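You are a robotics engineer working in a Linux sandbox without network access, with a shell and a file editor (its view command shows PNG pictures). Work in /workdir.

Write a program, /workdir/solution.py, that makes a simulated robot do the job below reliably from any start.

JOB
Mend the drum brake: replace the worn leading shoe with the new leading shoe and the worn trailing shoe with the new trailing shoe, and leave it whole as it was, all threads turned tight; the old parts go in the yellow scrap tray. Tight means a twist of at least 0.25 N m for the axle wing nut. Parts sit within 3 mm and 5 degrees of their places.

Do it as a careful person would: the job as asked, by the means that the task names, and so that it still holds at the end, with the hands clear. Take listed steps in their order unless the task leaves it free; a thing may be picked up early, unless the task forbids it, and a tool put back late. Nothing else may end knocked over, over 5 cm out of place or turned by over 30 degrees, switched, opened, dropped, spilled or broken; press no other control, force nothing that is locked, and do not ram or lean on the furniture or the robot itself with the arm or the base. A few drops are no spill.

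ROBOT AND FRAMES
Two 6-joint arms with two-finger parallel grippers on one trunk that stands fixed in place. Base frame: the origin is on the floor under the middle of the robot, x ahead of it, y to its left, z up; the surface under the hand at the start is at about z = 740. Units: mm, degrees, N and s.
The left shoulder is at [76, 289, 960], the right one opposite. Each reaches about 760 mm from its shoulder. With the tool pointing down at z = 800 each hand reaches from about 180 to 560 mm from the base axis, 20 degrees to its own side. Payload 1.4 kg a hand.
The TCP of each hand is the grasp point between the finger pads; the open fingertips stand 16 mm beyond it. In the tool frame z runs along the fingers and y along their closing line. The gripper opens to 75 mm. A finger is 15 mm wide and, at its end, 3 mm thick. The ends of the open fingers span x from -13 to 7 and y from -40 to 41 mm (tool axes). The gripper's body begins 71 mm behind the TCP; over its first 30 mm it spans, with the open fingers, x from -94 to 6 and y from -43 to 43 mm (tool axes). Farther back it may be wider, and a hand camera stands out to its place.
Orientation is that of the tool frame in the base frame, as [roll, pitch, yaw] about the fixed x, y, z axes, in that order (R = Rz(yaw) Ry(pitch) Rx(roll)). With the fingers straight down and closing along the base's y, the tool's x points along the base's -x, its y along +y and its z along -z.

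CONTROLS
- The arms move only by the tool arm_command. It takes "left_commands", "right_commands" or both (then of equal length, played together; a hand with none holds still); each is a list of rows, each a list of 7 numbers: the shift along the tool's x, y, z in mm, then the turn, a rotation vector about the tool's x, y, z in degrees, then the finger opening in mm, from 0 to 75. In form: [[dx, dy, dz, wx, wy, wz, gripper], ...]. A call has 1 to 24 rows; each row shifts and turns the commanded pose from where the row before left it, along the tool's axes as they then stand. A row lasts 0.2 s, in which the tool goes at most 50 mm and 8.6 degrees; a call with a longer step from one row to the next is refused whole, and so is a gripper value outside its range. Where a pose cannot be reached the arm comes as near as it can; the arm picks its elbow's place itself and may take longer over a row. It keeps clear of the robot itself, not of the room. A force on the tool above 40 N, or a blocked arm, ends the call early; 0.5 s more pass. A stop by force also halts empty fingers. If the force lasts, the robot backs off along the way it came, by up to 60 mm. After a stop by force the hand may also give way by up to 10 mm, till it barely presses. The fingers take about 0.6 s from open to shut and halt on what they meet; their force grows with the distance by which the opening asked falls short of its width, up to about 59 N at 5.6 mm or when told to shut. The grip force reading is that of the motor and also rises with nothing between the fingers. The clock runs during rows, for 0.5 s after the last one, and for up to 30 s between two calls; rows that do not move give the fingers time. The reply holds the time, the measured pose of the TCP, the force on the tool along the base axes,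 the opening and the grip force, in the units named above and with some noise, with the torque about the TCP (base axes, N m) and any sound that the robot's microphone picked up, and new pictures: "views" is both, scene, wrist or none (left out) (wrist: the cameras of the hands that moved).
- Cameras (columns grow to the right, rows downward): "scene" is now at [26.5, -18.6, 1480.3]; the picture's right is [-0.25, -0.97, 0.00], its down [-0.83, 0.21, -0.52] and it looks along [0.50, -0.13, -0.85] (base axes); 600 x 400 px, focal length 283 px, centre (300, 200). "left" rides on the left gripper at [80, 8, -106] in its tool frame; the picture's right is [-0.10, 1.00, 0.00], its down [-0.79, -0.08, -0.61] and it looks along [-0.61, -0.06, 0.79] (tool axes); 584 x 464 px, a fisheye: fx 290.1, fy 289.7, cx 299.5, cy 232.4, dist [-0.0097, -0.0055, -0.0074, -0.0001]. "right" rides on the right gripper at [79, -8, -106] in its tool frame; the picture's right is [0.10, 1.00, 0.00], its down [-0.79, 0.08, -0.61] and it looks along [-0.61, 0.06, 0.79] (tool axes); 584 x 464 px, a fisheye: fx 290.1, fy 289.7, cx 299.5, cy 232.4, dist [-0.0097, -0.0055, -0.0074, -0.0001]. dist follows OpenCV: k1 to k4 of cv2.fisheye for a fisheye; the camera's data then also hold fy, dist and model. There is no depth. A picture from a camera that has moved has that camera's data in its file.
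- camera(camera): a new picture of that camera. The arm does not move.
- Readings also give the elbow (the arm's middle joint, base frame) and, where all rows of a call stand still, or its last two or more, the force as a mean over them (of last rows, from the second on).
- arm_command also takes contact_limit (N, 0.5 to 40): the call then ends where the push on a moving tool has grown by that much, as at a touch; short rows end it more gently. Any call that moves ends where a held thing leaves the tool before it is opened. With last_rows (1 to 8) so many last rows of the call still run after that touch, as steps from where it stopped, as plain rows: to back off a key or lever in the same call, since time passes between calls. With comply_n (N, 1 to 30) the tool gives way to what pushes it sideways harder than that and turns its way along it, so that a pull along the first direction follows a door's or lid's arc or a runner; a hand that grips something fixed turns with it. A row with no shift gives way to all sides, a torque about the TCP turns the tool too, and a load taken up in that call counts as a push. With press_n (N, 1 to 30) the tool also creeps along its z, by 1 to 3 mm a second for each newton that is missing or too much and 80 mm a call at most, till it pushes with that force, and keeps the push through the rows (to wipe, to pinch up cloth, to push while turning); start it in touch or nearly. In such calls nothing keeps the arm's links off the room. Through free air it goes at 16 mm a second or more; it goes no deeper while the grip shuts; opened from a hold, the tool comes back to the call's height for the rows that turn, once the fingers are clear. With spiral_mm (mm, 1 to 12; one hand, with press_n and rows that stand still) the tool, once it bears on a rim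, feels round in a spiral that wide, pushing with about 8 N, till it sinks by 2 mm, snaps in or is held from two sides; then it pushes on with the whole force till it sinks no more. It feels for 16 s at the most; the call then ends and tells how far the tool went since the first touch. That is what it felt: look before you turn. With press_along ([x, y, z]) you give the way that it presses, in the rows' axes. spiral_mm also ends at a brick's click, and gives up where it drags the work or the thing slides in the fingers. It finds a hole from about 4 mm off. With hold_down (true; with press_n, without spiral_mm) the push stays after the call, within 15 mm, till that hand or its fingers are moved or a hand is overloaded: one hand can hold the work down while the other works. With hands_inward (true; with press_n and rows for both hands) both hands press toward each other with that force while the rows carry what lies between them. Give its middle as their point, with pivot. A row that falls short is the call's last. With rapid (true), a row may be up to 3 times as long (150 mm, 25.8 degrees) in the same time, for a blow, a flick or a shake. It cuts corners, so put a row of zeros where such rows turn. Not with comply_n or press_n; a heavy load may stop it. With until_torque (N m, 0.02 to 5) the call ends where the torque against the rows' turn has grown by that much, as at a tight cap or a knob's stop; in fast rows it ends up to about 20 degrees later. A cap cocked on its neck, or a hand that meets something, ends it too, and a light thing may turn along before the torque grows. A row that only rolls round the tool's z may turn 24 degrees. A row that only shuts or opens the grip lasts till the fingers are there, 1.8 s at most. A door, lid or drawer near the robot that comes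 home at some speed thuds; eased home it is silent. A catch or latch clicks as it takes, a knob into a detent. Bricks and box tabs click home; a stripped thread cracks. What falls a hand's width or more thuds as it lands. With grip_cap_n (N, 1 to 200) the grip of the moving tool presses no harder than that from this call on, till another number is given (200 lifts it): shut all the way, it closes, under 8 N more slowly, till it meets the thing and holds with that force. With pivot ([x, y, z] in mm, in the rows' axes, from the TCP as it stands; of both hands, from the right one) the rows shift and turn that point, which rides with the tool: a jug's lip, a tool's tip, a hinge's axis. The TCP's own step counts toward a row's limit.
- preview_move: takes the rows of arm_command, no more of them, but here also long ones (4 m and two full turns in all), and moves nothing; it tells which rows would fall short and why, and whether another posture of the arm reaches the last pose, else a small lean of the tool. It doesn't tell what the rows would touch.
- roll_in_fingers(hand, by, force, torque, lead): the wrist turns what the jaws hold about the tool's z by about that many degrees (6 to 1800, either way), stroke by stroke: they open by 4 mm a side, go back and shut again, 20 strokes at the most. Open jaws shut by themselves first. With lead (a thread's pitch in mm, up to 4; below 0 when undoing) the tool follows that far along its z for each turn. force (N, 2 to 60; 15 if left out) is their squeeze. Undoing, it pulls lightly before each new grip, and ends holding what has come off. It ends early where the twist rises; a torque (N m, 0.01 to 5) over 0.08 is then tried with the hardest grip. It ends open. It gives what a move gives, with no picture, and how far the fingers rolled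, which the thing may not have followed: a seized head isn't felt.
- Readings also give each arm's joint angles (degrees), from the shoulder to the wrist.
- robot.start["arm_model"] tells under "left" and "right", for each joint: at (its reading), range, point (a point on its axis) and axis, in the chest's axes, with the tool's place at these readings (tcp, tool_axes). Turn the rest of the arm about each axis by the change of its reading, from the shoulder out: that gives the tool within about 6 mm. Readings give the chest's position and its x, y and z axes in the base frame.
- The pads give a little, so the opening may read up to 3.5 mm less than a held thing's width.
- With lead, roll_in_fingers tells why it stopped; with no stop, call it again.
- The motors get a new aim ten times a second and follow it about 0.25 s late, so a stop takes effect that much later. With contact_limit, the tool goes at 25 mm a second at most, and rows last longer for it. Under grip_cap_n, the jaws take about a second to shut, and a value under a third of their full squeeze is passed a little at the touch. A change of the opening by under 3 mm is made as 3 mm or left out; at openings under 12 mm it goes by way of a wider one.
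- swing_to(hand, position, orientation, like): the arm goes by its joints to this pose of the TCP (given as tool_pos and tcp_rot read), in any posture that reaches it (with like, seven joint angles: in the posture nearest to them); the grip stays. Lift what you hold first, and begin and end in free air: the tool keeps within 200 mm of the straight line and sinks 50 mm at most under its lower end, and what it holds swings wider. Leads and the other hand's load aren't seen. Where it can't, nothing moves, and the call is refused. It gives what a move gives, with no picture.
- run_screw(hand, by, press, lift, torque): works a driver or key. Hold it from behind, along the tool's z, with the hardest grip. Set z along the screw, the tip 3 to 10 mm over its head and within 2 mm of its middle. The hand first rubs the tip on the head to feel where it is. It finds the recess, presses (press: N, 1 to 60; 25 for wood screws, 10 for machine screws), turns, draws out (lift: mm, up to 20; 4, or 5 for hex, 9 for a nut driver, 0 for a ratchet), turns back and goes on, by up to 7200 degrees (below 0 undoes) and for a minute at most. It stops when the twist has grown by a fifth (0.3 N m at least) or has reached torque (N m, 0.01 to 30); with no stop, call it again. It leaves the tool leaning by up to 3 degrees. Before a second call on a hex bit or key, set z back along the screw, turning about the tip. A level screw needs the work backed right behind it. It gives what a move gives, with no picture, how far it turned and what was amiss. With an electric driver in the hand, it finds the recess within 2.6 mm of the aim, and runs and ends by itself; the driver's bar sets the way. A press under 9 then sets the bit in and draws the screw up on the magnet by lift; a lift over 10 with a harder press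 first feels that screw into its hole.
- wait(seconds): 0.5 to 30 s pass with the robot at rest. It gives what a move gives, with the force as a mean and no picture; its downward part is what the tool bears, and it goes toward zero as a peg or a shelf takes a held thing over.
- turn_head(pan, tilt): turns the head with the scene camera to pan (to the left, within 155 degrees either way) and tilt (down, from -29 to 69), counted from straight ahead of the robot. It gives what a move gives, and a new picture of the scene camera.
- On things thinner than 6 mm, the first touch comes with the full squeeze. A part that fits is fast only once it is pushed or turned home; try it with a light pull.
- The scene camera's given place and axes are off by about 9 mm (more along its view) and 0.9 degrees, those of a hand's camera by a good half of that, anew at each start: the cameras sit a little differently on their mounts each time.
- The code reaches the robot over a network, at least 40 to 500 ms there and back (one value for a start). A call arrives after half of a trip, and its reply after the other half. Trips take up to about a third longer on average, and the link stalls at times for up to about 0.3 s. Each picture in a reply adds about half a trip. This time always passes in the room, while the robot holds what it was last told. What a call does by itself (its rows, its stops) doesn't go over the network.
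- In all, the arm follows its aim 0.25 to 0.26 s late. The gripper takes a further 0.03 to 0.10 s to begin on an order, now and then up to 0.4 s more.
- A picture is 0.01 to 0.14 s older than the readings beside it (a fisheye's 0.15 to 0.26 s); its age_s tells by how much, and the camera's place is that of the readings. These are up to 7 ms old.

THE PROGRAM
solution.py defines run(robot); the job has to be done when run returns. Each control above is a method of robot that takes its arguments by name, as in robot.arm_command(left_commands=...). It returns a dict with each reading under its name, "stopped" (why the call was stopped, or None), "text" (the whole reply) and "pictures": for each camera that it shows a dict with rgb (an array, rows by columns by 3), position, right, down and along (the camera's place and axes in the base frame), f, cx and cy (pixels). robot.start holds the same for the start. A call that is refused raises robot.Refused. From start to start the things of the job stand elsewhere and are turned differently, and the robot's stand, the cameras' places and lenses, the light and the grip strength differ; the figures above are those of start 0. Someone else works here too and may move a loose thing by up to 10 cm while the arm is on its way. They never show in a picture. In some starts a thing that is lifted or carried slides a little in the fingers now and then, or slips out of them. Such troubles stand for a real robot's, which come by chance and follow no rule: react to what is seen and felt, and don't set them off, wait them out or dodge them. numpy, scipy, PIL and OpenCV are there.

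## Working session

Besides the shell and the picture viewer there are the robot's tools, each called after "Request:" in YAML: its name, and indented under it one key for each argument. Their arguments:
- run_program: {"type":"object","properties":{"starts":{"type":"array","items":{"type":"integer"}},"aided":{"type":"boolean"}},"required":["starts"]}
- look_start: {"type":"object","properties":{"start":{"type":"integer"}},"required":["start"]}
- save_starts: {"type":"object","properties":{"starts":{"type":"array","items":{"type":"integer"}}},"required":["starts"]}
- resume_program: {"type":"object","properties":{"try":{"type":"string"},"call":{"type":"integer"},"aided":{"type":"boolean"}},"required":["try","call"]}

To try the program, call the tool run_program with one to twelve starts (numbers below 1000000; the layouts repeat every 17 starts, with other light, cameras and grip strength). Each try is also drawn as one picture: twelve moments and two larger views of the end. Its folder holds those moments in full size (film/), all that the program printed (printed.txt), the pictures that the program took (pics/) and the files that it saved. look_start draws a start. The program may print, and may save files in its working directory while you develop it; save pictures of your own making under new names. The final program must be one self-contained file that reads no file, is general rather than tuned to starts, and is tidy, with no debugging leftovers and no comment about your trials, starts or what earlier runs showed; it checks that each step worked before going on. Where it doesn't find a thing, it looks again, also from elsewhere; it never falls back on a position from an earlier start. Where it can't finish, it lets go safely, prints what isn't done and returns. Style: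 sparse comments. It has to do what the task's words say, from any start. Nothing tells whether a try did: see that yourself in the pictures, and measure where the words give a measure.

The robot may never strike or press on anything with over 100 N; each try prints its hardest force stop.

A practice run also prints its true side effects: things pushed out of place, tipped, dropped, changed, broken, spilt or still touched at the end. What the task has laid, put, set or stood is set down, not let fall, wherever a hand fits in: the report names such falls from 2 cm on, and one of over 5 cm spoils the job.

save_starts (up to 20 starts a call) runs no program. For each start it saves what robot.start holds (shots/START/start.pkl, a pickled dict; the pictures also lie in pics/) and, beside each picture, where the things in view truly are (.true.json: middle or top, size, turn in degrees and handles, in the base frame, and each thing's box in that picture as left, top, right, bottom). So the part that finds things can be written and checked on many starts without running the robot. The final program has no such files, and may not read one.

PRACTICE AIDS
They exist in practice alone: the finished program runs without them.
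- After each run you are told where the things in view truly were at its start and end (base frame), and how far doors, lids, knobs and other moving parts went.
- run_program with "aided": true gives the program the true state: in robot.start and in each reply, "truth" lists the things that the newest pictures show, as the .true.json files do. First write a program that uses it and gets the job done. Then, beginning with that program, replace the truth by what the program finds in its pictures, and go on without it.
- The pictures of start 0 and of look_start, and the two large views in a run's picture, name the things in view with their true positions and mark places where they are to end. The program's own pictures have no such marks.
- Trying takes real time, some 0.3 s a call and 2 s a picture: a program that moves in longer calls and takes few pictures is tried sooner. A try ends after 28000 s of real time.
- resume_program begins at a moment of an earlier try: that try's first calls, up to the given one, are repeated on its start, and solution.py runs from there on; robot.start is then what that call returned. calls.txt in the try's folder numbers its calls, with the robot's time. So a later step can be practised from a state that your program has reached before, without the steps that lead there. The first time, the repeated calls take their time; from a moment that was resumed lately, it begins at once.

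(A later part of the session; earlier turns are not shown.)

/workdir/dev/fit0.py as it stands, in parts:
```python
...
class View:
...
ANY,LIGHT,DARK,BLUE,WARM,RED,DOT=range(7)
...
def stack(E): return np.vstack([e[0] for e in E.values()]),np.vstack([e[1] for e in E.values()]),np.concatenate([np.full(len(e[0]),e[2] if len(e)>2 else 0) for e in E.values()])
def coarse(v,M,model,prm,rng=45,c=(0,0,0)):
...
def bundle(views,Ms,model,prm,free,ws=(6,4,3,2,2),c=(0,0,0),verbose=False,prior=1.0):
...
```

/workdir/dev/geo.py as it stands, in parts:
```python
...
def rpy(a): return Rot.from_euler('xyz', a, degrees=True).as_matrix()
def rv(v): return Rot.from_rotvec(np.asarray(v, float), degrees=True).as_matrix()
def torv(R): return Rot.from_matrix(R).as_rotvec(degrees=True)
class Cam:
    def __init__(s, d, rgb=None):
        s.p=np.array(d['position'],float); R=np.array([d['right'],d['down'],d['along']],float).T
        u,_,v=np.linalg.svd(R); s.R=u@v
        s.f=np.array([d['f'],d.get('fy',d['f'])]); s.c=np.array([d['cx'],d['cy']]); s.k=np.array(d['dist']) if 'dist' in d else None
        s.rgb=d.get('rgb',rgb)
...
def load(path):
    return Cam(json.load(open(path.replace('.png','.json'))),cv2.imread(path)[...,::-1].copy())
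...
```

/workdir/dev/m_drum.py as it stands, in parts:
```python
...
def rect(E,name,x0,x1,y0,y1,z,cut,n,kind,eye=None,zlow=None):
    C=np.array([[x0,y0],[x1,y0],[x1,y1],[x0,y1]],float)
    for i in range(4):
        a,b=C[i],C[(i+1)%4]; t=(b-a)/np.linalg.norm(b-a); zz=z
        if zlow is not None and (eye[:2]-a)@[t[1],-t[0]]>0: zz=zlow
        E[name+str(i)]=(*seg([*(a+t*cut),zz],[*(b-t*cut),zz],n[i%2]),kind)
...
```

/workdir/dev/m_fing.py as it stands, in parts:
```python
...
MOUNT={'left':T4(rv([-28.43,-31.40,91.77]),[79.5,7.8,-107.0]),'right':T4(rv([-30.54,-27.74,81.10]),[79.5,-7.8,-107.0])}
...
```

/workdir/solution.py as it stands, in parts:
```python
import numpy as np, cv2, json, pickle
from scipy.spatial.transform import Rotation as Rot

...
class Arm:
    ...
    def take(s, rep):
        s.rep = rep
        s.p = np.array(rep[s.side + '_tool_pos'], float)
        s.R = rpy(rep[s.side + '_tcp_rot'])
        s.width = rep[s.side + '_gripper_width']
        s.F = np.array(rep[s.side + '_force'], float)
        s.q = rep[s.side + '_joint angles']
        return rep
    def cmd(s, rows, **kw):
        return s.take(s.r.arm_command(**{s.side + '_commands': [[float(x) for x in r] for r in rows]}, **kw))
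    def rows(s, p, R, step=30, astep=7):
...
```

View /tmp/m.png

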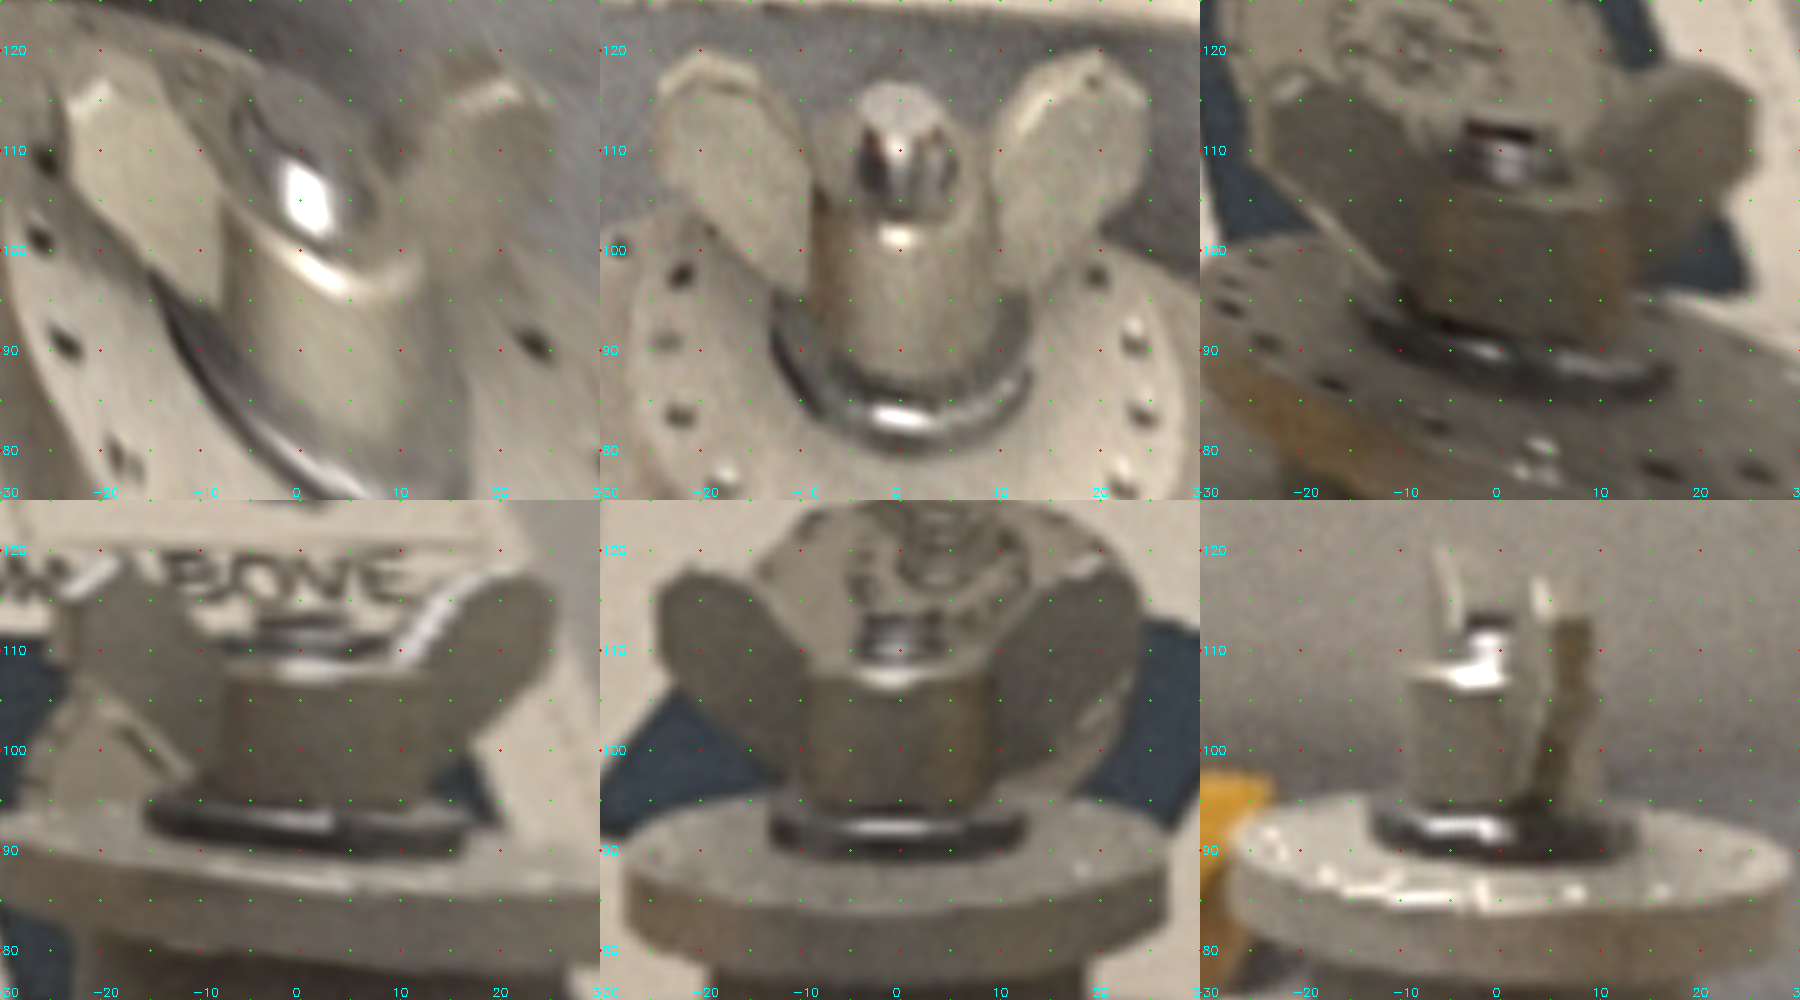

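```bash
cd /workdir/dev; cat > kin.py <<'EOF'
from geo import *
def T4(R,p):
    M=np.eye(4); M[:3,:3]=R; M[:3,3]=p; return M
DOWN=np.diag([-1.,1,-1])
def Rz(a): return rv([0,0,a])
def Ry(a): return rv([0,a,0])
def Rx(a): return rv([a,0,0])
def fk(a,side):
    s=1 if side=='left' else -1
    az,up,fore,link,sw,roll=a
    d=lambda t:np.array([np.sin(np.radians(t)),0,np.cos(np.radians(t))])
    W=np.array([20,0,0])+264*d(up)+252.3*d(fore)+74.1*d(link)
    R=Rz(az)@Ry(link)@Rx(sw)@Rz(-roll)
    return T4(R,np.array([60,300*s,960])+Rz(az)@W+R@[44,0,166.3])
def ik(T,side):
    s=1 if side=='left' else -1
    W=T[:3,3]-T[:3,:3]@[44,0,166.3]-[60,300*s,960]; az=np.degrees(np.arctan2(W[1],W[0]))
    R=Rz(-az)@T[:3,:3]; link=np.degrees(np.arctan2(R[0,2],R[2,2]))%360; sw=-np.degrees(np.arcsin(R[1,2]))
    Q=Rx(-sw)@Ry(-link)@R; roll=-np.degrees(np.arctan2(Q[1,0],Q[0,0]))
    x=np.hypot(*W[:2])-20-74.1*np.sin(np.radians(link)); z=W[2]-74.1*np.cos(np.radians(link)); D=np.hypot(x,z); b=np.degrees(np.arctan2(x,z))
    up=b-np.degrees(np.arccos(np.clip((264**2+D*D-252.3**2)/(2*264*D),-1,1))); fore=b+np.degrees(np.arccos(np.clip((252.3**2+D*D-264**2)/(2*252.3*D),-1,1)))
    return np.array([az,up,fore,link,sw,roll]),D
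if __name__=='__main__':
    np.set_printoptions(precision=1,suppress=True)
    for s in(0,2,7):
        d=pickle.load(open(f'/workdir/shots/{s}/start.pkl','rb'))
        for side in('left','right'):
            T=T4(rpy(d[side+'_tcp_rot']),d[side+'_tool_pos']); a,D=ik(T,side)
            print(d[side+'_joint angles'],a,[round(x,1) for x in(a[1],a[2]-a[1]+13.8,a[3]-a[2]-13.8)],abs(fk(a,side)-T).max().round(3))
EOF
python3 kin.py; cat > /tmp/a.py <<'EOF'
import sys; sys.path.insert(0,'/workdir/dev')
from m_drum import *
from m_fing import MOUNT
from kin import *
F,Ms,prm=pickle.load(open('/tmp/drum2.pkl','rb')); prm['dots']=1; prm['zr']=57.9
V=[View(f) for f in F]
O=T4(rv([0,0,6]),[521,19,743]); X=T4(rv([.06,0.0,-.56]),[5.08,4.91,-6.22]); mt=np.linalg.inv(X)@MOUNT['left']
def board_model(p,eye):
    E={}; rect(E,'b',-150,150,-150,150,9,12,(40,40),WARM,eye,0); return E,[]
D=[(v,O@np.linalg.inv(M)) for v,M in zip(V,Ms)]
B=T4(np.eye(3),[545,292,740])
for f in sorted(glob.glob('/workdir/runs/005_start1/pics/*_left.png'))[8:]:
    v=View(f); M=coarse(v,v.W@B,board_model,{}); M=bundle([v],[M],board_model,{},[],ws=(10,8,6,4,3,2,2))[0][0]; D.append((v,B@np.linalg.inv(M)))
pickle.dump([(v.name,C) for v,C in D],open('/tmp/poses.pkl','wb'))
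for v,C in D:
    Tt=C@np.linalg.inv(mt); Tr=np.linalg.inv(v.W)@np.linalg.inv(MOUNT['left'])
    a,_=ik(Tr,'left'); b,_=ik(Tt,'left'); d=b-a
    print(v.name[-12:-9],a.round(0),'dp',(Tt[:3,3]-Tr[:3,3]).round(1),'dR',torv(Tt[:3,:3]@Tr[:3,:3].T).round(1),'dq',d.round(1))
EOF
python3 /tmp/a.py
```

```text
[34.6, 22.4, 0.0, 80.7, 77.0, 90.3, 34.7] [-34.6  22.4  89.3 180.2  -0.2  34.7] [np.float64(22.4), np.float64(80.7), np.float64(77.1)] 0.0
[26.5, 8.5, 0.0, 88.0, 83.2, 89.6, 26.6] [ 26.5   8.4  82.7 179.6  -0.4 -26.6] [np.float64(8.4), np.float64(88.0), np.float64(83.1)] 0.0
[18.1, 16.4, 0.0, 88.7, 74.7, 89.5, 18.2] [-18.1  16.4  91.2 179.7   0.4  18.2] [np.float64(16.4), np.float64(88.6), np.float64(74.7)] 0.0
[32.1, 17.5, 0.0, 87.2, 75.0, 89.6, 32.0] [ 32.1  17.5  91.  179.7  -0.4 -32. ] [np.float64(17.5), np.float64(87.3), np.float64(75.0)] 0.0
[43.6, 15.9, 0.0, 89.2, 74.5, 89.6, 43.4] [-43.6  15.9  91.3 179.6   0.4  43.4] [np.float64(15.9), np.float64(89.2), np.float64(74.5)] 0.0
[16.4, 13.8, 0.0, 91.9, 74.1, 89.6, 16.4] [ 16.3  13.8  92.  179.9  -0.5 -16.4] [np.float64(13.8), np.float64(92.0), np.float64(74.1)] 0.0
006 [-31.  56.  81. 164.  -0.   1.] dp [-2.7 -3.8  3.7] dR [-1.5 -2.1  3.1] dq [-0.5 -4.7  3.5 -2.5 -0.9  3.5]
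009 [-34.  48.  90. 164. -11.  32.] dp [-1.8 -4.7  4.2] dR [-1.7 -2.4  3.1] dq [-0.6 -3.1  1.8 -2.3 -1.   3.7]
013 [-28.  49.  88. 162.  10. -31.] dp [-4.2 -3.   4.9] dR [-0.9 -1.9  3.2] dq [-0.7 -3.9  2.3 -2.7 -1.4  3.7]
016 [-30.  24. 117. 141.   0.   0.] dp [-5.6 -1.5  7.2] dR [-2.3 -2.   2.7] dq [-0.7 -3.   1.1 -2.9 -1.5  3.3]
020 [-31.  16. 135. 125.  -0.   1.] dp [-7.3 -1.   8.9] dR [-3.  -1.5  2.1] dq [-0.9 -2.5  0.9 -2.8 -1.5  3.1]
023 [-49.  28. 118. 147. -41.  46.] dp [-6.5 -6.2  7.1] dR [-3.4 -2.6  2.4] dq [-1.5 -1.7  0.3 -1.2 -2.   4.6]
027 [-13.  29. 119. 146.  40. -43.] dp [-5.2  0.8  6.1] dR [-0.8 -0.7  2.5] dq [-0.2 -2.9  1.1 -3.  -1.   3.3]
032 [ -7.  60.  99. 180.  -0.   7.] dp [ 1.3 -4.  -0.7] dR [ 0.5 -2.8  2.8] dq [-0.5 -3.1  2.6 -2.6 -0.9  3.3]
035 [ -6.  81.  81. 182.  -0.   7.] dp [ 8.1 -2.2  7.1] dR [-0.3 -4.5  2.8] dq [  0.  -11.6   9.4  -4.5  -0.2   2.8]
039 [ -8.  23. 123. 148.  -3.   7.] dp [-27.3   2.8 -13.1] dR [-1.   1.   2.7] dq [-0.  -2.8  4.5  1.  -0.4  2.9]
042 [-11.  15. 143. 131.  -9.   7.] dp [-5.1 -1.1  8.6] dR [-2.4 -2.7  2.3] dq [-0.3 -2.6  0.6 -2.7 -0.9  3.1]
046 [ -9.  36. 114. 172. -19.  68.] dp [ 1.4 -2.6  2.8] dR [-0.3 -3.6  2.6] dq [-0.5 -2.4  1.2 -2.5 -0.7  3.3]
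049 [  2.  37. 119. 181.   0.  97.] dp [2.5 0.6 2.9] dR [ 0.8 -2.5  2.7] dq [-0.3 -2.2  0.8 -2.5 -0.8  3. ]
053 [ -6.  57.  95. 179.   0.   7.] dp [ 0.6 -0.6 -0.3] dR [ 0.2 -2.7  3.2] dq [ 0.  -3.6  2.8 -2.6 -0.6  3.1]
057 [ -4.  32. 120. 163.  24. -52.] dp [-3.4 -2.1  3. ] dR [ 0.  -1.5  2.7] dq [-0.6 -2.5  1.2 -2.9 -1.2  3.4]
060 [-19.  41. 113. 179.   0. -81.] dp [-2.4 -0.8  1.6] dR [-0.5 -2.6  3. ] dq [-0.4 -2.4  1.4 -2.7 -0.5  3.3]
064 [ 10.  60.  98. 180.  -1. -11.] dp [-0.7 -1.1  0.4] dR [ 0.8 -2.7  2.7] dq [-0.  -4.1  3.2 -2.8 -0.4  2.7]
067 [ 15.  21. 134. 142.   9. -11.] dp [-4.2  0.3  6. ] dR [-0.9 -2.7  2.4] dq [ 0.4 -2.4  1.1 -2.7 -0.1  2.6]
071 [  7.  31. 119. 165. -26.  59.] dp [0.6 0.3 4.8] dR [ 0.2 -3.9  2.8] dq [-0.1 -2.4  0.9 -2.5 -0.6  3.1]
075 [ 17.  39. 114. 179.  30. -86.] dp [-3.9  4.   1.6] dR [ 0.6 -1.2  2.7] dq [ 0.6 -2.5  1.4 -2.5 -0.3  2.4]
079 [ -8.  55. 103. 150.  -3.   7.] dp [-2.5 -1.4  4.5] dR [-1.2 -2.4  2.7] dq [-0.2 -3.3  2.7 -2.4 -0.7  2.9]
082 [  1.  24.  96. 165.  -0.  -0.] dp [-1.1 -4.   2.7] dR [ 0.3 -2.8  2.9] dq [-0.7 -2.9  0.8 -2.8 -1.2  3.4]
```

```bash
mkdir -p /workdir/src; cd /workdir/src; cat > p0_geom.py <<'EOF'
"""Change the shoes of a drum brake with two soft arms, guided by models fitted in the hand cameras."""
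import cv2
import numpy as np
from scipy.spatial.transform import Rotation

TABLE = 740.0
DOWN = np.diag([-1.0, 1.0, -1.0])


class Trouble(Exception):
    pass


# ---------------------------------------------------------------- geometry

def rot(x=0.0, y=0.0, z=0.0):
    return Rotation.from_rotvec([x, y, z], degrees=True).as_matrix()


def rotvec(R):
    return Rotation.from_matrix(R).as_rotvec(degrees=True)


def pose(p=(0, 0, 0), R=None):
    T = np.eye(4)
    T[:3, 3] = p
    if R is not None:
        T[:3, :3] = R
    return T


def inv(T):
    return pose(-T[:3, :3].T @ T[:3, 3], T[:3, :3].T)


def apply(T, P):
    return np.asarray(P, float) @ T[:3, :3].T + T[:3, 3]


def shifted(T, d):
    return pose(T[:3, 3] + d, T[:3, :3])


def raised(T, dz):
    return shifted(T, [0, 0, dz])


def nudged(T, x):
    """T moved by a shift and a rotation vector, both in its own axes."""
    return T @ pose(x[:3], rot(*x[3:]))


def between(A, B):
    D = inv(A) @ B
    return np.r_[D[:3, 3], rotvec(D[:3, :3])]


def blend(A, B, t):
    return pose(A[:3, 3] + t * (B[:3, 3] - A[:3, 3]), A[:3, :3] @ rot(*t * rotvec(A[:3, :3].T @ B[:3, :3])))


def turned(T, R, point):
    return pose(point + R @ (T[:3, 3] - point), R @ T[:3, :3])


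def norm(v):
    return np.linalg.norm(v, axis=-1)


def wrap(a, period=360):
    return (a + period / 2) % period - period / 2


def polar(r, a):
    a = np.radians(a)
    return np.stack([r * np.cos(a), r * np.sin(a)], -1)


def bearing(v):
    return np.degrees(np.arctan2(v[1], v[0]))


def yaw_of(T):
    return np.degrees(np.arctan2(T[1, 0] - T[0, 1], T[0, 0] + T[1, 1]))


def tilt_of(T):
    return np.degrees(np.arccos(np.clip(T[2, 2], -1, 1)))


def upright(T):
    return pose(T[:3, 3], rot(z=yaw_of(T)))


def tool(p, yaw, lean=0.0):
    """Fingers down, then leant away from the camera, which looks along the yaw."""
    return pose(p, rot(z=yaw) @ rot(y=-lean) @ DOWN)


# ---------------------------------------------------------------- arm kinematics

SHOULDER, UPPER, FORE, LINK = 20.0, 264.0, 252.3, 74.1
WRIST = np.array([44.0, 0.0, 166.3])


def arm_pose(base, a):
    """a: bearing, slopes of the upper arm, forearm and wrist link from the vertical, swing and roll."""
    out, up = np.array([UPPER, FORE, LINK]) @ polar(1, a[1:4])[:, ::-1]
    R = rot(z=a[0]) @ rot(y=a[3]) @ rot(x=a[4]) @ rot(z=-a[5])
    return pose(base + [*polar(SHOULDER + out, a[0]), up] + R @ WRIST, R)


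def arm_angles(base, T):
    w = T[:3, 3] - T[:3, :3] @ WRIST - base
    az = bearing(w)
    R = rot(z=-az) @ T[:3, :3]
    link = bearing([R[2, 2], R[0, 2]]) % 360
    swing = -np.degrees(np.arcsin(np.clip(R[1, 2], -1, 1)))
    roll = -bearing((rot(x=-swing) @ rot(y=-link) @ R)[:, 0])
    v = np.array([w[2], norm(w[:2]) - SHOULDER]) - polar(LINK, link)
    span = norm(v)
    bend = [np.degrees(np.arccos(np.clip((a * a + span * span - b * b) / (2 * a * span), -1, 1)))
            for a, b in ((UPPER, FORE), (FORE, UPPER))]
    return np.array([az, bearing(v) - bend[0], bearing(v) + bend[1], link, swing, roll]), span


def arm_slack(base, T):
    """How far a pose is from the arm's limits, in millimetres or degrees."""
    a, span = arm_angles(base, T)
    wrist = a[3] - a[2] - 13.8
    return min(UPPER + FORE - span, 88 - abs(wrist), 118 - abs(a[5]), 80 - abs(a[4]), span - 150)


EOF
cat > p1_shape.py <<'EOF'
# ---------------------------------------------------------------- shapes

SKIP, ANY, LIGHT, DARK, BLUE, WARM, DOT, WIRE = range(8)


class Shape:
    """Edges to look for and convex solids that may hide them.

    Outlines run anticlockwise; the kind of an edge tells how its inside differs from its outside.
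    """

    def __init__(self, *parts):
        self.edges, self.rounds, self.solids = [], [], []
        for part in parts:
            self.edges += part.edges
            self.rounds += part.rounds
            self.solids += part.solids

    def curve(self, P, front, back=None, step=2.5):
        P = np.asarray(P, float)
        s = np.r_[0, np.cumsum(norm(np.diff(P, axis=0)))]
        n = max(2, int(s[-1] / step))
        at = (np.arange(n) + 0.5) * s[-1] / n
        i = np.searchsorted(s, at) - 1
        T = (P[i + 1] - P[i]) / (s[i + 1] - s[i])[:, None]
        kinds = np.tile([front, front if back is None else back], (n, 1))
        self.edges.append(np.c_[P[i] + T * (at - s[i])[:, None], T, kinds])

    def line(self, a, b, front, back=None, cut=1.0, step=2.5):
        a, b = np.asarray(a, float), np.asarray(b, float)
        d = (b - a) / norm(b - a) * cut
        self.curve([a + d, b - d], front, back, step)

    def arc(self, c, r, z, front, back=None, span=(0, 360), step=2.5):
        self.curve(np.c_[c + polar(r, np.linspace(*span, 121)), np.full(121, z)], front, back, step)

    def outline(self, corners, z, front, back=None, cut=1.0, step=2.5):
        for a, b in zip(corners, np.roll(corners, -1, 0)):
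            self.line([*a, z], [*b, z], front, back, cut, step)

    def dots(self, P):
        for t in ([1, 0, 0], [0, 1, 0]):
            self.edges.append(np.c_[P, np.tile([*t, DOT, DOT], (len(P), 1))])

    def cylinder(self, c, r, z0, z1, side=SKIP):
        self.solids.append((np.array([[0, 0, 1, z1], [0, 0, -1, -z0]], float), np.r_[c, r]))
        if side:
            self.rounds.append((np.array(c, float), r, np.arange(z0 + 2, z1 - 1, 2.0), side))

    def block(self, P):
        planes = np.unique(np.round(ConvexHull(P).equations, 4), axis=0)
        self.solids.append((planes * [1, 1, 1, -1], None))

    def prism(self, corners, z0, z1):
        self.block([[*c, z] for c in corners for z in (z0, z1)])

    def seen_from(self, eye):
        E = np.vstack(self.edges)
        facing = (np.cross(E[:, 3:6], [0, 0, 1]) * (eye - E[:, :3])).sum(1) > 0
        out = [np.c_[E[:, :6], np.where(facing, E[:, 6], E[:, 7])]]
        for c, r, zs, kind in self.rounds:
            half = np.degrees(np.arccos(min(1, r / norm(eye[:2] - c))))
            for s in (1, -1):
                xy = c + polar(r, bearing(eye[:2] - c) + s * half)
                out.append(np.array([[*xy, z, 0, 0, s, kind] for z in zs]))
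        E = np.vstack(out)
        E = E[(E[:, 6] != SKIP) & ~self.hides(E[:, :3], eye, -0.4)]
        return E[:, :3], E[:, 3:6], E[:, 6].astype(int)

    def hides(self, P, eye, grow):
        d = eye - P
        hidden = np.zeros(len(P), bool)
        for planes, circle in self.solids:
            rate = d @ planes[:, :3].T + 1e-9
            t = (planes[:, 3] + grow - P @ planes[:, :3].T) / rate
            lo, hi = np.where(rate < 0, t, 0).max(1), np.where(rate > 0, t, 1).min(1)
            if circle is not None:
                o = P[:, :2] - circle[:2]
                a, b = (d[:, :2] ** 2).sum(1) + 1e-9, (o * d[:, :2]).sum(1)
                root = np.sqrt(np.maximum(b * b - a * ((o * o).sum(1) - (circle[2] + grow) ** 2), 0))
                lo, hi = np.maximum(lo, (-b - root) / a), np.minimum(hi, (-b + root) / a)
            hidden |= hi > np.maximum(lo, 0)
        return hidden


def rectangle(x0, x1, y0, y1):
    return np.array([[x0, y0], [x1, y0], [x1, y1], [x0, y1]], float)


def finger_shape(width):
    shape = Shape()
    for s in (1, -1):
        def at(x, y, z):
            return [x, s * (width / 2 + y), z]
        chain = [at(-47.4, 0, -44.4), at(-7.5, 0, 15.4), at(6.1, 0, 16), at(6.1, 2.65, 16),
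                 at(6, 7.5, -10.8), at(6.5, 21.1, -44.4)]
        for a, b in zip(chain, chain[1:]):
            length = norm(np.subtract(a, b))
            shape.line(*((b, a) if s > 0 else (a, b)), DARK, cut=max(0.8, 0.12 * length), step=min(2, length / 9))
        shape.block(chain[1:5] + [at(-7.5, 2.65, 15.4), at(6, 0, -10.8), at(-25, 0, -10.8), at(-25, 6, -10.8)])
        shape.block([at(6, 0, -10.8), at(6, 7.5, -10.8), at(-25, 0, -10.8), at(-25, 6, -10.8)]
                    + [at(x, y, -71) for x in (7, -66) for y in (0, 33)])
    shape.prism(rectangle(-94, 7, -60, 60), -130, -62)
    return shape


EOF
sed -i 's/^from scipy.spatial.transform import Rotation/from scipy.spatial import ConvexHull\nfrom scipy.spatial.transform import Rotation/' p0_geom.py
cat > p2_models.py <<'EOF'
def base_shape():
    shape = Shape()
    shape.outline(rectangle(-75, 75, -80, 80), 12.2, SKIP, BLUE, cut=9, step=4)
    shape.outline(rectangle(-75, 75, -80, 80), 3, BLUE, SKIP, cut=9, step=4)
    shape.outline(rectangle(-72.9, -59, -42.7, 42.7), 12.4, WARM)
    shape.prism(rectangle(-75, 75, -80, 80), 3, 12.2)
    shape.arc((0, 0), 60.1, 30.8, WARM, SKIP, step=4)
    shape.cylinder((0, 0), 60, 31, 35)
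    return shape


def drum_shape():
    shape = Shape()
    shape.arc((0, 0), 64, 24.2, SKIP, LIGHT)
    shape.arc((0, 0), 27, 56.4, LIGHT, SKIP)
    shape.cylinder((0, 0), 57, 0, 23)
    shape.cylinder((0, 0), 64, 21, 23.8)
    shape.cylinder((0, 0), 19, 28, 50, ANY)
    shape.cylinder((0, 0), 27, 50.5, 56.4)
    return shape


def drum_holes():
    shape = Shape()
    for r, z in ((60.7, 23.8), (23.4, 56.5)):
        shape.dots(np.c_[polar(r, np.arange(10, 360, 20)), np.full(18, z)])
    return shape


def nut_shape():
    shape = Shape()
    shape.cylinder((0, 0), 9.5, 0, 14, ANY)
    wing = np.array([[9.5, 2], [17, 6], [23.5, 14], [24, 21], [19, 24], [14, 21], [9.5, 14]])
    for s in (1, -1):
        shape.block([[x, s * r, z] for r, z in wing for x in (-2, 2)])
        for x in (-2, 2):
            shape.curve([[x, s * r, z] for r, z in wing], ANY, step=2)
    return shape


EOF
cat > p3_vision.py <<'EOF'
# ---------------------------------------------------------------- pictures

class Picture:
    def __init__(self, data):
        self.rgb = data['rgb']
        u, _, vt = np.linalg.svd(np.array([data['right'], data['down'], data['along']], float).T)
        self.place = pose(data['position'], u @ vt)
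        self.f = np.array([data['f'], data.get('fy', data['f'])])
        self.centre = np.array([data['cx'], data['cy']])
        self.dist = np.r_[np.asarray(data['dist'])[::-1], 1] if 'dist' in data else None
        soft = cv2.GaussianBlur(self.rgb.astype(np.float32), (0, 0), 0.7)
        log = 100 * np.log(soft + 25)
        colour = cv2.GaussianBlur(log[..., :1] - log[..., :0:-1], (0, 0), 0.6) * [0.8, 1.2]
        grey = soft.mean(2)
        self.channels = np.dstack([100 * np.sqrt(grey / np.percentile(grey, 75) + 0.1) * 1.6, colour]).astype(np.float32)
        light = self.channels[..., 0]
        self.spots = cv2.GaussianBlur(light, (0, 0), 2.6) - cv2.GaussianBlur(light, (0, 0), 0.9)

    def project(self, Q):
        r = norm(Q[..., :2]) + 1e-9
        angle = np.arctan2(r, Q[..., 2])
        out = np.tan(np.minimum(angle, 1.5)) if self.dist is None else angle * np.polyval(self.dist, angle ** 2)
        return Q[..., :2] * (out / r)[..., None] * self.f + self.centre

    def ray(self, uv):
        m = (uv - self.centre) / self.f
        r = norm(m) + 1e-9
        angle = np.arctan(r)
        for _ in range(0 if self.dist is None else 10):
            angle = r / np.polyval(self.dist, angle ** 2)
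        return np.concatenate([m * (np.sin(angle) / r)[..., None], np.cos(angle)[..., None]], -1)

    def shows(self, uv, margin=4):
        inside = ((uv > margin) & (uv < np.array(self.rgb.shape[1::-1]) - 1 - margin)).all(-1)
        return inside if self.dist is None else inside & (norm(uv - self.centre) < 295)

    def edges(self, shape, M, others=()):
        """The shape's edge points in view, with their pixels and inward normals; M is its pose in the camera."""
        P, T, kind = shape.seen_from(inv(M)[:3, 3])
        Q = apply(M, P)
        uv = self.project(Q)
        ok = self.shows(uv)
        for other, N in others:
            ok &= ~other.hides(apply(inv(N), Q), inv(N)[:3, 3], 1.0)
        t = self.project(apply(M, P + 0.1 * T)) - uv
        n = t[:, ::-1] * [1, -1] / (norm(t)[:, None] + 1e-12)
        return P[ok], kind[ok], uv[ok], n[ok]

    def sample(self, image, uv):
        uv = uv.astype(np.float32)
        return cv2.remap(image, uv[..., 0], uv[..., 1], cv2.INTER_LINEAR, borderMode=cv2.BORDER_REPLICATE)

    def match(self, kind, uv, n, reach):
        """For each point the distance along its normal to the best edge of its kind, and that edge's strength."""
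        t = np.arange(-reach - 3, reach + 3.1, 0.5)
        line = uv[:, None] + n[:, None] * t[:, None]
        across = n[:, None, ::-1] * [1, -1]
        profile = sum(self.sample(self.channels, line + k * across) for k in (-1, 0, 1)) / 3
        g = contrast(profile[:, 6:-4] - profile[:, 4:-6], kind[:, None])
        red = profile[..., 2]
        g = np.where(kind[:, None] == WIRE, red[:, 5:-5] - (red[:, :-10] + red[:, 10:]) / 2, g)
        t = t[6:-6]
        peak = (g[:, 1:-1] >= g[:, :-2]) & (g[:, 1:-1] > g[:, 2:]) & (g[:, 1:-1] > 0)
        k = (peak * np.sqrt(abs(g[:, 1:-1])) * np.exp(-(t / reach) ** 2)).argmax(1)
        i = np.arange(len(k))
        offset = t[k] + 0.5 * vertex(g[i, k], g[i, k + 1], g[i, k + 2])
        strength = g[i, k + 1] * peak[i, k]
        dot = np.flatnonzero(kind == DOT)
        if len(dot):
            t = np.arange(-np.ceil(reach) - 1, reach + 1.1)
            grid = np.stack(np.meshgrid(t, t), -1).reshape(-1, 2)
            g = self.sample(self.spots, np.round(uv[dot])[:, None] + grid)
            k = np.where(abs(grid).max(1) < t[-1], g, -99).argmax(1)
            i = np.arange(len(k))
            fine = np.stack([vertex(g[i, k - s], g[i, k], g[i, k + s]) for s in (1, len(t))], 1)
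            offset[dot] = ((np.round(uv[dot]) + grid[k] + fine - uv[dot]) * n[dot]).sum(1)
            strength[dot] = g[i, k] * (abs(fine).max(1) <= 0.5)
        return offset, strength


def vertex(a, b, c):
    return np.clip(0.5 * (a - c) / np.minimum(a - 2 * b + c, -1e-6), -1, 1)


def contrast(step, kind):
    light, warm = step[..., 0], step[..., 1]
    return np.select([kind == ANY, kind == LIGHT, kind == DARK, kind == BLUE, kind == WARM],
                     [np.hypot(light, warm), light, -light, -warm, warm], 0)


class Fit:
    """A shape's pose in the camera, refined from a start and weighed against a prior."""

    def __init__(self, pics, shape, start, prior, spread, others=(), reaches=(6, 4, 3, 2, 2)):
        M, weight = start, np.linalg.inv(spread)
        self.pose, self.info, self.support, self.count = M, np.zeros((6, 6)), 0.0, 0
        for reach in reaches:
            P, kind, uv, n = pics[0].edges(shape, M, others)
            if len(P) < 12:
                self.support = 0.0
                return
            offset, strength = np.hstack([pic.match(kind, uv, n, reach) for pic in pics])
            P, uv, n = (np.tile(a, (len(pics), 1)) for a in (P, uv, n))
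            trust = np.clip((strength - 1) / 5, 0, 1)

            def miss(N):
                return ((pics[0].project(apply(N, P)) - uv) * n).sum(1) - offset

            for _ in range(3):
                r = miss(M)
                J = np.array([miss(nudged(M, 0.01 * e)) - r for e in np.eye(6)]).T / 0.01
                w = trust / (1 + (r / (0.3 * reach)) ** 2) ** 2
                self.info = J.T @ (J * w[:, None])
                M = nudged(M, -np.linalg.solve(self.info + weight, J.T @ (w * r) + weight @ between(prior, M)))
        self.pose, self.count = M, len(P)
        self.support = float(np.mean((strength > 1.8) & (abs(miss(M)) < 0.9)))


def scan(pic, shape, starts, radius, others=(), keep=3):
    """The best of the given poses, each slid across the picture by up to radius pixels."""
    slopes = [cv2.GaussianBlur(cv2.Sobel(pic.channels, cv2.CV_32F, *o) / 8, (0, 0), 1) for o in ((1, 0), (0, 1))]
    maps, found = {}, []

    def evidence(kind, k):
        if (kind, k) not in maps:
            c, s = polar(1, k * 22.5)
            g = contrast(c * slopes[0] + s * slopes[1], kind) - abs(contrast(c * slopes[1] - s * slopes[0], kind))
            if kind == DOT:
                g = pic.spots
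            elif kind == WIRE:
                g = (pic.channels[..., 2] - cv2.GaussianBlur(pic.channels[..., 2], (0, 0), 4)) / 2
            g = cv2.dilate(np.clip(g, 0, 4).astype(np.float32), np.ones((3, 3)))
            maps[kind, k] = np.pad(cv2.GaussianBlur(g, (0, 0), 1), radius)
        return maps[kind, k]

    for M in starts:
        P, kind, uv, n = pic.edges(shape, M, others)
        if len(P) < 12:
            continue
        score = np.zeros((radius + 1, radius + 1), np.float32)
        picked = np.unique(np.linspace(0, len(P) - 1, 250).astype(int))
        sector = np.round(np.arctan2(n[:, 1], n[:, 0]) * 8 / np.pi).astype(int) % 16 * (kind < DOT)
        for i in picked:
            x, y = np.round(uv[i]).astype(int)
            score += evidence(kind[i], sector[i])[y:y + 2 * radius + 1:2, x:x + 2 * radius + 1:2]
        y, x = np.unravel_index(score.argmax(), score.shape)
        a, b = pic.ray(uv.mean(0)), pic.ray(uv.mean(0) + [2 * x - radius, 2 * y - radius])
        found.append((score[y, x] / max(len(picked), 40), pose(R=rot(*np.degrees(np.cross(a, b)))) @ M))
    return [M for _, M in sorted(found, key=lambda f: -f[0])[:keep]]


EOF
cat > p4_robot.py <<'EOF'
# ---------------------------------------------------------------- what is known of arms and things

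class Belief:
    """Kalman filter over the arms' errors and the places of the things on the table."""

    def __init__(self):
        self.x, self.P = np.zeros(0), np.zeros((0, 0))

    def add(self, sigma):
        index = len(self.x) + np.arange(len(sigma))
        self.x = np.r_[self.x, np.zeros(len(sigma))]
        self.P = np.pad(self.P, (0, len(sigma)))
        self.loosen(index, sigma)
        return index

    def loosen(self, index, sigma):
        self.P[index, index] += np.square(sigma)

    def slope(self, predict, index):
        M, J = predict(), np.zeros((6, len(self.x)))
        for i in index:
            self.x[i] += 0.01
            J[:, i] = between(M, predict()) / 0.01
            self.x[i] -= 0.01
        return J

    def update(self, predict, J, fit):
        S = J @ self.P @ J.T
        gain = self.P @ J.T @ np.linalg.inv(S)
        for _ in range(4):
            self.x += gain @ between(predict(), fit.pose)
        self.P -= gain @ (S - np.linalg.inv(np.linalg.inv(S) + fit.info)) @ gain.T


class Thing:
    def __init__(self, belief, name, shape):
        self.belief, self.name, self.shape = belief, name, shape
        self.index = belief.add(np.zeros(6))
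        self.origin = None

    def put(self, T, sigma):
        self.origin = T
        self.belief.x[self.index] = 0
        self.belief.P[self.index] = self.belief.P[:, self.index] = 0
        self.belief.loosen(self.index, sigma)

    @property
    def pose(self):
        return nudged(self.origin, self.belief.x[self.index])


class Hand:
    def __init__(self, robot, side, belief):
        self.robot, self.side, self.belief = robot, side, belief
        self.sign = 1 if side == 'left' else -1
        self.base = np.array([60, 300 * self.sign, 0]) + robot.start['chest position']
        self.index = belief.add([0.8, 1.5, 1.5, 2.5, 2, 2.5, 3, 3, 3, 0.5, 0.5, 0.5])
        self.reading = None
        self.note(robot.start)
        self.grip = self.width
        self.pictures = [Picture(robot.start['pictures'][side])]
        self.mount = inv(self.reading) @ self.pictures[0].place

    def note(self, reply):
        R = Rotation.from_euler('xyz', reply[self.side + '_tcp_rot'], degrees=True).as_matrix()
        T = pose(reply[self.side + '_tool_pos'], R)
        if self.reading is not None:
            way = between(self.reading, T)
            far = norm(way[:3]) + 2 * norm(way[3:])
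            self.belief.loosen(self.index[6:], np.sqrt(0.1 + far / 100) * np.array([1, 1, 1, 0.2, 0.2, 0.2]))
        self.reading, self.reply = T, reply
        self.angles = arm_angles(self.base, T)[0]
        self.width = reply[self.side + '_gripper_width']
        self.force = np.array(reply.get(self.side + '_mean force', reply[self.side + '_force']), float)
        return reply

    def true_pose(self, angles):
        e = self.belief.x[self.index]
        return shifted(arm_pose(self.base, angles + e[:6]), e[6:9]) @ pose(R=rot(*e[9:]))

    @property
    def pose(self):
        return self.true_pose(self.angles) @ inv(arm_pose(self.base, self.angles)) @ self.reading

    def reading_for(self, T):
        guess = T
        for _ in range(4):
            angles = arm_angles(self.base, guess)[0]
            guess = T @ inv(self.true_pose(angles)) @ arm_pose(self.base, angles)
        return guess

    def slack(self, T):
        return arm_slack(self.base, self.reading_for(T))

    def send(self, rows, **options):
        rows = [[float(v) for v in row] for row in rows]
        return self.note(self.robot.arm_command(**{self.side + '_commands': rows}, **options))

    def follow(self, path, step=30.0, turn=7.5, settle=0, **options):
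        """Go through true poses in straight legs; returns why it was stopped, if it was."""
        rows, at, start = [], self.reading, self.pose
        for goal in path:
            way = between(start, goal)
            n = int(max(1, np.ceil(norm(way[:3]) / step), np.ceil(norm(way[3:]) / turn)))
            for i in range(1, n + 1):
                T = self.reading_for(blend(start, goal, i / n))
                rows.append([*between(at, T), self.grip])
                at = T
            start = goal
        rows += [[0] * 6 + [self.grip]] * settle
        for i in range(0, len(rows), 24):
            if self.send(rows[i:i + 24], **options)['stopped']:
                break
        return self.reply['stopped']

    def go(self, *path, within=None, **options):
        stopped = self.follow(path, **options)
        for _ in range(4):
            miss = between(self.pose, path[-1])
            if stopped or within is None or max(norm(miss[:3]), norm(miss[3:]) * 0.7) < within:
                break
            stopped = self.follow([blend(self.pose, path[-1], 0.8)], **options)
        return stopped

    def set_grip(self, opening, force=None):
        self.grip = opening
        self.send([[0] * 6 + [opening]], **({} if force is None else {'grip_cap_n': force}))
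        return self.width

    def snap(self):
        self.note(self.robot.wait(seconds=0.5))
        return Picture(self.robot.camera(camera=self.side)['pictures'][self.side])

    def calibrate(self, pics):
        """Find how the camera sits on its mount from the outline of the open fingers."""
        shape, prior = finger_shape(self.width), inv(self.mount)
        shape.solids = []
        P, _, _, n = pics[0].edges(shape, prior)
        axis = np.arange(-13, 13.1, 1.3)
        shifts = np.stack(np.meshgrid(axis, axis, axis), -1).reshape(-1, 1, 3)
        uv = pics[0].project(apply(prior, P + shifts))
        score = 0
        for pic in pics:
            light = cv2.GaussianBlur(pic.channels[..., 0], (0, 0), 1.2)
            score = score + np.clip(pic.sample(light, uv - n) - pic.sample(light, uv + n), -2, 8).sum(1)
        fit = Fit(pics, shape, prior @ pose(shifts[score.argmax(), 0]), prior, np.diag([16, 16, 16, 0.05, 0.05, 0.05]),
                  reaches=(3, 3, 2, 2))
        self.mount = inv(fit.pose)
        return fit.support

    def locate(self, thing, pic, others=(), radius=0, turns=(0,), need=0.4):
        """Fit a resting thing in a picture of this hand, and learn from it."""
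        def predict():
            return inv(self.pose @ self.mount) @ thing.pose

        prior, J = predict(), self.belief.slope(predict, np.r_[self.index, thing.index])
        eye = inv(self.pose @ self.mount)
        others = [(finger_shape(self.width), inv(self.mount))] + [(shape, eye @ T) for shape, T in others]
        starts = [prior]
        if radius:
            depths = (0.94, 0.97, 1, 1.03, 1.06) if radius > 20 else (1,)
            tries = [pose(prior[:3, 3] * d, prior[:3, :3] @ rot(z=a)) for a in turns for d in depths]
            starts += scan(pic, thing.shape, tries, radius, others)
        spread = J @ self.belief.P @ J.T
        fit = max((Fit([pic], thing.shape, M, prior, spread, others) for M in starts), key=lambda f: f.support)
        if fit.support > need:
            self.belief.update(predict, J, fit)
        return fit.support > need


EOF
cat > ../dev/debug.py <<'EOF'


# ================================================================ development hooks
import pickle, time
np.set_printoptions(precision=1, suppress=True, linewidth=200)
_n = [0]
_last = {}


def overlay(pic, shape, M, others=(), tag='', size=240, sc=3):
    P, kind, uv, n = pic.edges(shape, M, others)
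    if not len(P):
        return
    lo, hi = uv.min(0), uv.max(0)
    size = max(120, (hi - lo).max() + 50)
    sc = 640 / size
    o = (lo + hi) / 2 - size / 2
    im = cv2.warpAffine(pic.rgb, np.array([[sc, 0, -o[0] * sc], [0, sc, -o[1] * sc]]), (640, 640), flags=cv2.INTER_CUBIC)
    im = np.clip(im * (200 / max(np.percentile(im, 97), 60)), 0, 255).astype(np.uint8)
    off, st = pic.match(kind, uv, n, 2)
    for p, g in zip(uv, (st > 1.8) & (abs(off) < 0.9)):
        cv2.circle(im, tuple(np.round((p - o) * sc * 16).astype(int)), 15, (0, 255, 0) if g else (255, 0, 0), -1, cv2.LINE_AA, 4)
    im = np.ascontiguousarray(im[::-1, ::-1, ::-1])
    cv2.putText(im, tag, (4, 30), 0, 0.5, (0, 255, 255), 1)
    return im


_locate = Hand.locate
_update = Belief.update


def _upd(self, predict, J, fit):
    _last['fit'], _last['inn'] = fit, between(predict(), fit.pose)
    _update(self, predict, J, fit)


def _loc(self, thing, pic, others=(), **kw):
    _last.clear()
    ok = _locate(self, thing, pic, others, **kw)
    _n[0] += 1
    eye = inv(self.pose @ self.mount)
    oth = [(finger_shape(self.width), inv(self.mount))] + [(s, eye @ T) for s, T in others]
    tag = '%d %s %s ' % (_n[0], self.side, thing.name) + ('sup %.2f n %d inn %s' % (_last['fit'].support, _last['fit'].count, _last['inn']) if _last else 'FAILED')
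    print('  see', tag, 'at', thing.pose[:3, 3], round(yaw_of(thing.pose), 1), 'call', CALLS[0])
    im = overlay(pic, thing.shape, eye @ thing.pose, oth, tag)
    if im is not None:
        cv2.imwrite('ov%03d.jpg' % _n[0], im)
    return ok


Belief.update, Hand.locate = _upd, _loc
CALLS = [0]


class Spy:
    def __init__(self, robot):
        self._r = robot
        self.truth = {t['name']: t for t in robot.start.get('truth', [])}

    def __getattr__(self, name):
        f = getattr(self._r, name)
        if name in ('start', 'Refused'):
            return f

        def call(**kw):
            rep = f(**kw)
            CALLS[0] += 1
            self.truth.update({t['name']: t for t in rep.get('truth', [])})
            extra = {k: v for k, v in rep.items() if v is not None and not k.startswith(('left_', 'right_', 'chest', 'head')) and k not in ('text', 't', 'truth', 'pictures', 'taken') and 'joints allow' not in k}
            if extra:
                print('  call', CALLS[0], name, extra)
            return rep
        return call


def show(h, tag=''):
    print(tag, h.side, 'call', CALLS[0], 'p', h.pose[:3, 3], 'a', h.angles, 'w', h.width, 'gf', h.reply[h.side + '_grip_force'], 'F', h.force, 'M', h.reply[h.side + '_moment'])


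def dump(name, *hands, **things):
    b = hands[0].belief
    pickle.dump(dict(x=b.x, P=b.P, mounts=[h.mount for h in hands], grips=[h.grip for h in hands], **things), open(name, 'wb'))
EOF
cat > ../dev/build.sh <<'EOF'
#!/bin/bash
# build.sh [experiment file]
cd /workdir; cat src/p[0-9]*.py > solution.py
if [ -n "$1" ]; then cat dev/debug.py "$1" >> solution.py; fi
python3 -c "import ast;ast.parse(open('/workdir/solution.py').read())"
EOF
chmod +x ../dev/build.sh
cat > ../dev/x1.py <<'EOF'


def run(robot):
    robot = Spy(robot)
    B = Belief()
    L, R = Hand(robot, 'left', B), Hand(robot, 'right', B)
    t = robot.truth['brake back plate']
    dr = Shape(drum_shape(), drum_holes())
    up = Shape()
    up.edges = [e + [0, 0, 37, 0, 0, 0, 0, 0] for e in dr.edges]
    up.cylinder((0, 0), 57, 37, 60); up.cylinder((0, 0), 64, 58, 60.8); up.cylinder((0, 0), 19, 65, 87, ANY); up.cylinder((0, 0), 27, 87.5, 93.4); up.cylinder((0, 0), 12, 93, 120)
    brake = Thing(B, 'brake', Shape(base_shape(), up))
    brake.put(pose([*t['centre'][:2], TABLE], rot(z=t['yaw'] + 90)), [2, 2, .5, .2, .2, 1])
    R.go(tool([330, -330, 1000], 0))
    c = brake.pose[:3, 3]; az = bearing(c - L.base)
    L.go(tool([*(c[:2] - polar(50, az)), 910], az, 15))
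    p = L.snap()
    print('cal', L.calibrate(L.pictures + [p]), L.mount[:3, 3])
    L.locate(brake, p, radius=44, turns=(-5, 0, 5))
    y0 = yaw_of(brake.pose) - 90
    lean = 20
    def G(yaw, z):
        T = tool([*brake.pose[:2, 3], TABLE + z], yaw, lean)
        return T @ pose([1, 0, -10])
    L.go(G(y0, 135)); L.locate(brake, L.snap(), radius=10)
    L.set_grip(40)
    print('slack', [round(L.slack(G(y0 + a, 104))) for a in range(-60, 181, 20)])
    L.go(G(y0, 104), within=1, step=10); L.locate(brake, L.snap()); show(L)
    L.go(G(y0, 104), within=.7, step=10)
    L.set_grip(0, 30); show(L, 'gripped'); L.locate(brake, L.snap())
    for a in range(20, 161, 20):
        L.go(G(y0 + a, 104)); show(L, a)
    L.locate(brake, L.snap()); print(robot.truth['axle wing nut'], robot.truth['brake back plate'], robot.truth['brake drum'])
    L.set_grip(40)
    L.go(G(y0 + 160, 135)); L.go(G(y0 + 60, 135)); L.locate(brake, L.snap()); print(robot.truth['axle wing nut'])
EOF
../dev/build.sh dev/x1.py
```

```text
(no output)
```

Request:
run_program:
  starts: [5]
  aided: true

```text
start 5: the program ran to its end; ended at 38 s after 32 calls; force stops 0; side effects: br nut is still touched; picture: runs/007_start5/film.png
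truly, at the start (base frame, mm): brake back plate middle [492.0, 64.0, 798.0], turned -85.0 degrees; new leading shoe middle [479.0, 266.0, 758.0], turned -90.0 degrees; new trailing shoe middle [479.0, 349.0, 758.0], turned 90.0 degrees; brake drum middle [492.0, 64.0, 807.0], turned -85.0 degrees; axle wing nut middle [492.0, 64.0, 849.0], turned -85.0 degrees; tray top [536.0, -204.0, 744.0], turned -78.0 degrees; yellow scrap tray middle [536.0, -204.0, 757.0], turned -78.0 degrees; brake parts board middle [549.0, 362.0, 749.0], turned -90.0 degrees
truly, at the end (base frame, mm): brake back plate middle [492.0, 64.0, 798.0], turned -85.0 degrees; new leading shoe middle [479.0, 266.0, 758.0], turned -90.0 degrees; new trailing shoe middle [479.0, 349.0, 758.0], turned 90.0 degrees; brake drum middle [492.0, 64.0, 807.0], turned -85.0 degrees; axle wing nut middle [492.0, 64.0, 849.0], turned 42.0 degrees; tray top [536.0, -204.0, 744.0], turned -78.0 degrees; yellow scrap tray middle [536.0, -204.0, 757.0], turned -78.0 degrees; drum brake leaflet middle [794.0, -55.0, 873.0], turned -80.0 degrees; brake parts board middle [549.0, 362.0, 749.0], turned -90.0 degrees
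 left brake sup 0.74 n 276 inn [ 0.3 -0.7 -0.3 -0.1 -0.   0.2] at [492.2  63.9 740. ] 5.1 call 12
 left call 12 p [491.3  68.1 853.8] a [-26.6  49.2  98.2 169.5  17.2 -55.2] w 40.0 gf 0.0 F [-1.   0.5  0.1] M [-0.02, 0.0, 0.01]
gripped left call 15 p [491.2  68.6 852.5] a [-26.6  48.9  98.7 169.3  17.1 -54.8] w 25.6 gf 29.7 F [ 0.7 -0.7  1.1] M [0.0, -0.13, 0.0]
  see 4 left brake sup 0.76 n 288 inn [-0.5 -0.5  0.  -0.1 -0.  -0. ] at [492.2  63.9 740. ] 5.1 call 17
20 left call 18 p [490.   68.9 853.3] a [-27.   45.8 101.3 164.2  12.8 -35.1] w 25.2 gf 27.8 F [ 4.7 -0.7  3.3] M [-0.09, 0.11, -0.26]
40 left call 19 p [489.1  66.2 857.2] a [-28.   43.6 102.4 160.5   5.7 -13.4] w 17.8 gf 28.7 F [-1.2  0.6  2.4] M [-0.12, 0.06, -0.05]
60 left call 20 p [488.7  65.7 857.1] a [-28.8  43.2 102.8 159.7  -1.2   5.3] w 17.8 gf 28.4 F [0.7 0.7 4.2] M [0.09, 0.01, -0.03]
80 left call 21 p [488.2  64.5 857. ] a [-29.6  43.6 102.5 160.9  -8.1  24.6] w 18.0 gf 28.5 F [-6.5  4.4  4.1] M [-0.05, -0.1, -0.04]
100 left call 22 p [488.5  62.1 857.3] a [-30.4  46.5  99.7 165.6 -14.3  45.8] w 18.0 gf 28.5 F [-1.8  0.   5.3] M [0.07, -0.03, -0.12]
120 left call 23 p [488.9  61.2 856.7] a [-31.   49.6  97.1 171.  -18.6  66.1] w 18.0 gf 28.9 F [-5.3  4.6  6.3] M [-0.06, 0.02, -0.13]
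140 left call 24 p [490.6  62.  856.9] a [-30.8  54.8  92.6 178.3 -20.   87.5] w 18.0 gf 28.9 F [-4.5  3.8  5.7] M [0.12, 0.12, -0.1]
160 left call 25 p [491.7  60.9 856.7] a [-31.   61.5  86.8 185.5 -19.7 109. ] w 18.0 gf 28.8 F [ 0.3 -0.4  8.1] M [0.13, 0.15, -0.05]
  see 5 left brake sup 0.76 n 320 inn [ 0.1  1.4 -1.   0.2  0.2 -0.3] at [492.2  63.9 740. ] 5.1 call 27
{'name': 'axle wing nut', 'centre': [492.0, 64.0, 850.0], 'size': [48.0, 19.0, 24.0], 'yaw': 47.0, 'tilt': 0, 'foot_top_z': [838.0, 862.0]} {'name': 'brake back plate', 'centre': [492.0, 64.0, 798.0], 'size': [160.0, 150.0, 116.0], 'yaw': -85.0, 'tilt': 0, 'foot_top_z': [740.0, 856.0]} {'name': 'brake drum', 'centre': [492.0, 64.0, 807.0], 'size': [128.0, 128.0, 60.0], 'yaw': -85.0, 'tilt': 0, 'foot_top_z': [777.0, 837.0]}
  call 29 arm_command {'left hand out of reach, approached as far as the arm can': 'row 2 (row 2: joint 4 at its end (1 is at the shoulder); short by 7.0 mm and 0.0 degrees)'}
  see 6 left brake sup 0.93 n 350 inn [ 1.3 -0.1  1.2 -0.2 -0.   0.2] at [492.   63.9 740. ] 5.2 call 32
{'name': 'axle wing nut', 'centre': [492.0, 64.0, 849.0], 'size': [48.0, 19.0, 24.0], 'yaw': 42.0, 'tilt': 0, 'foot_top_z': [837.0, 861.0]}
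```

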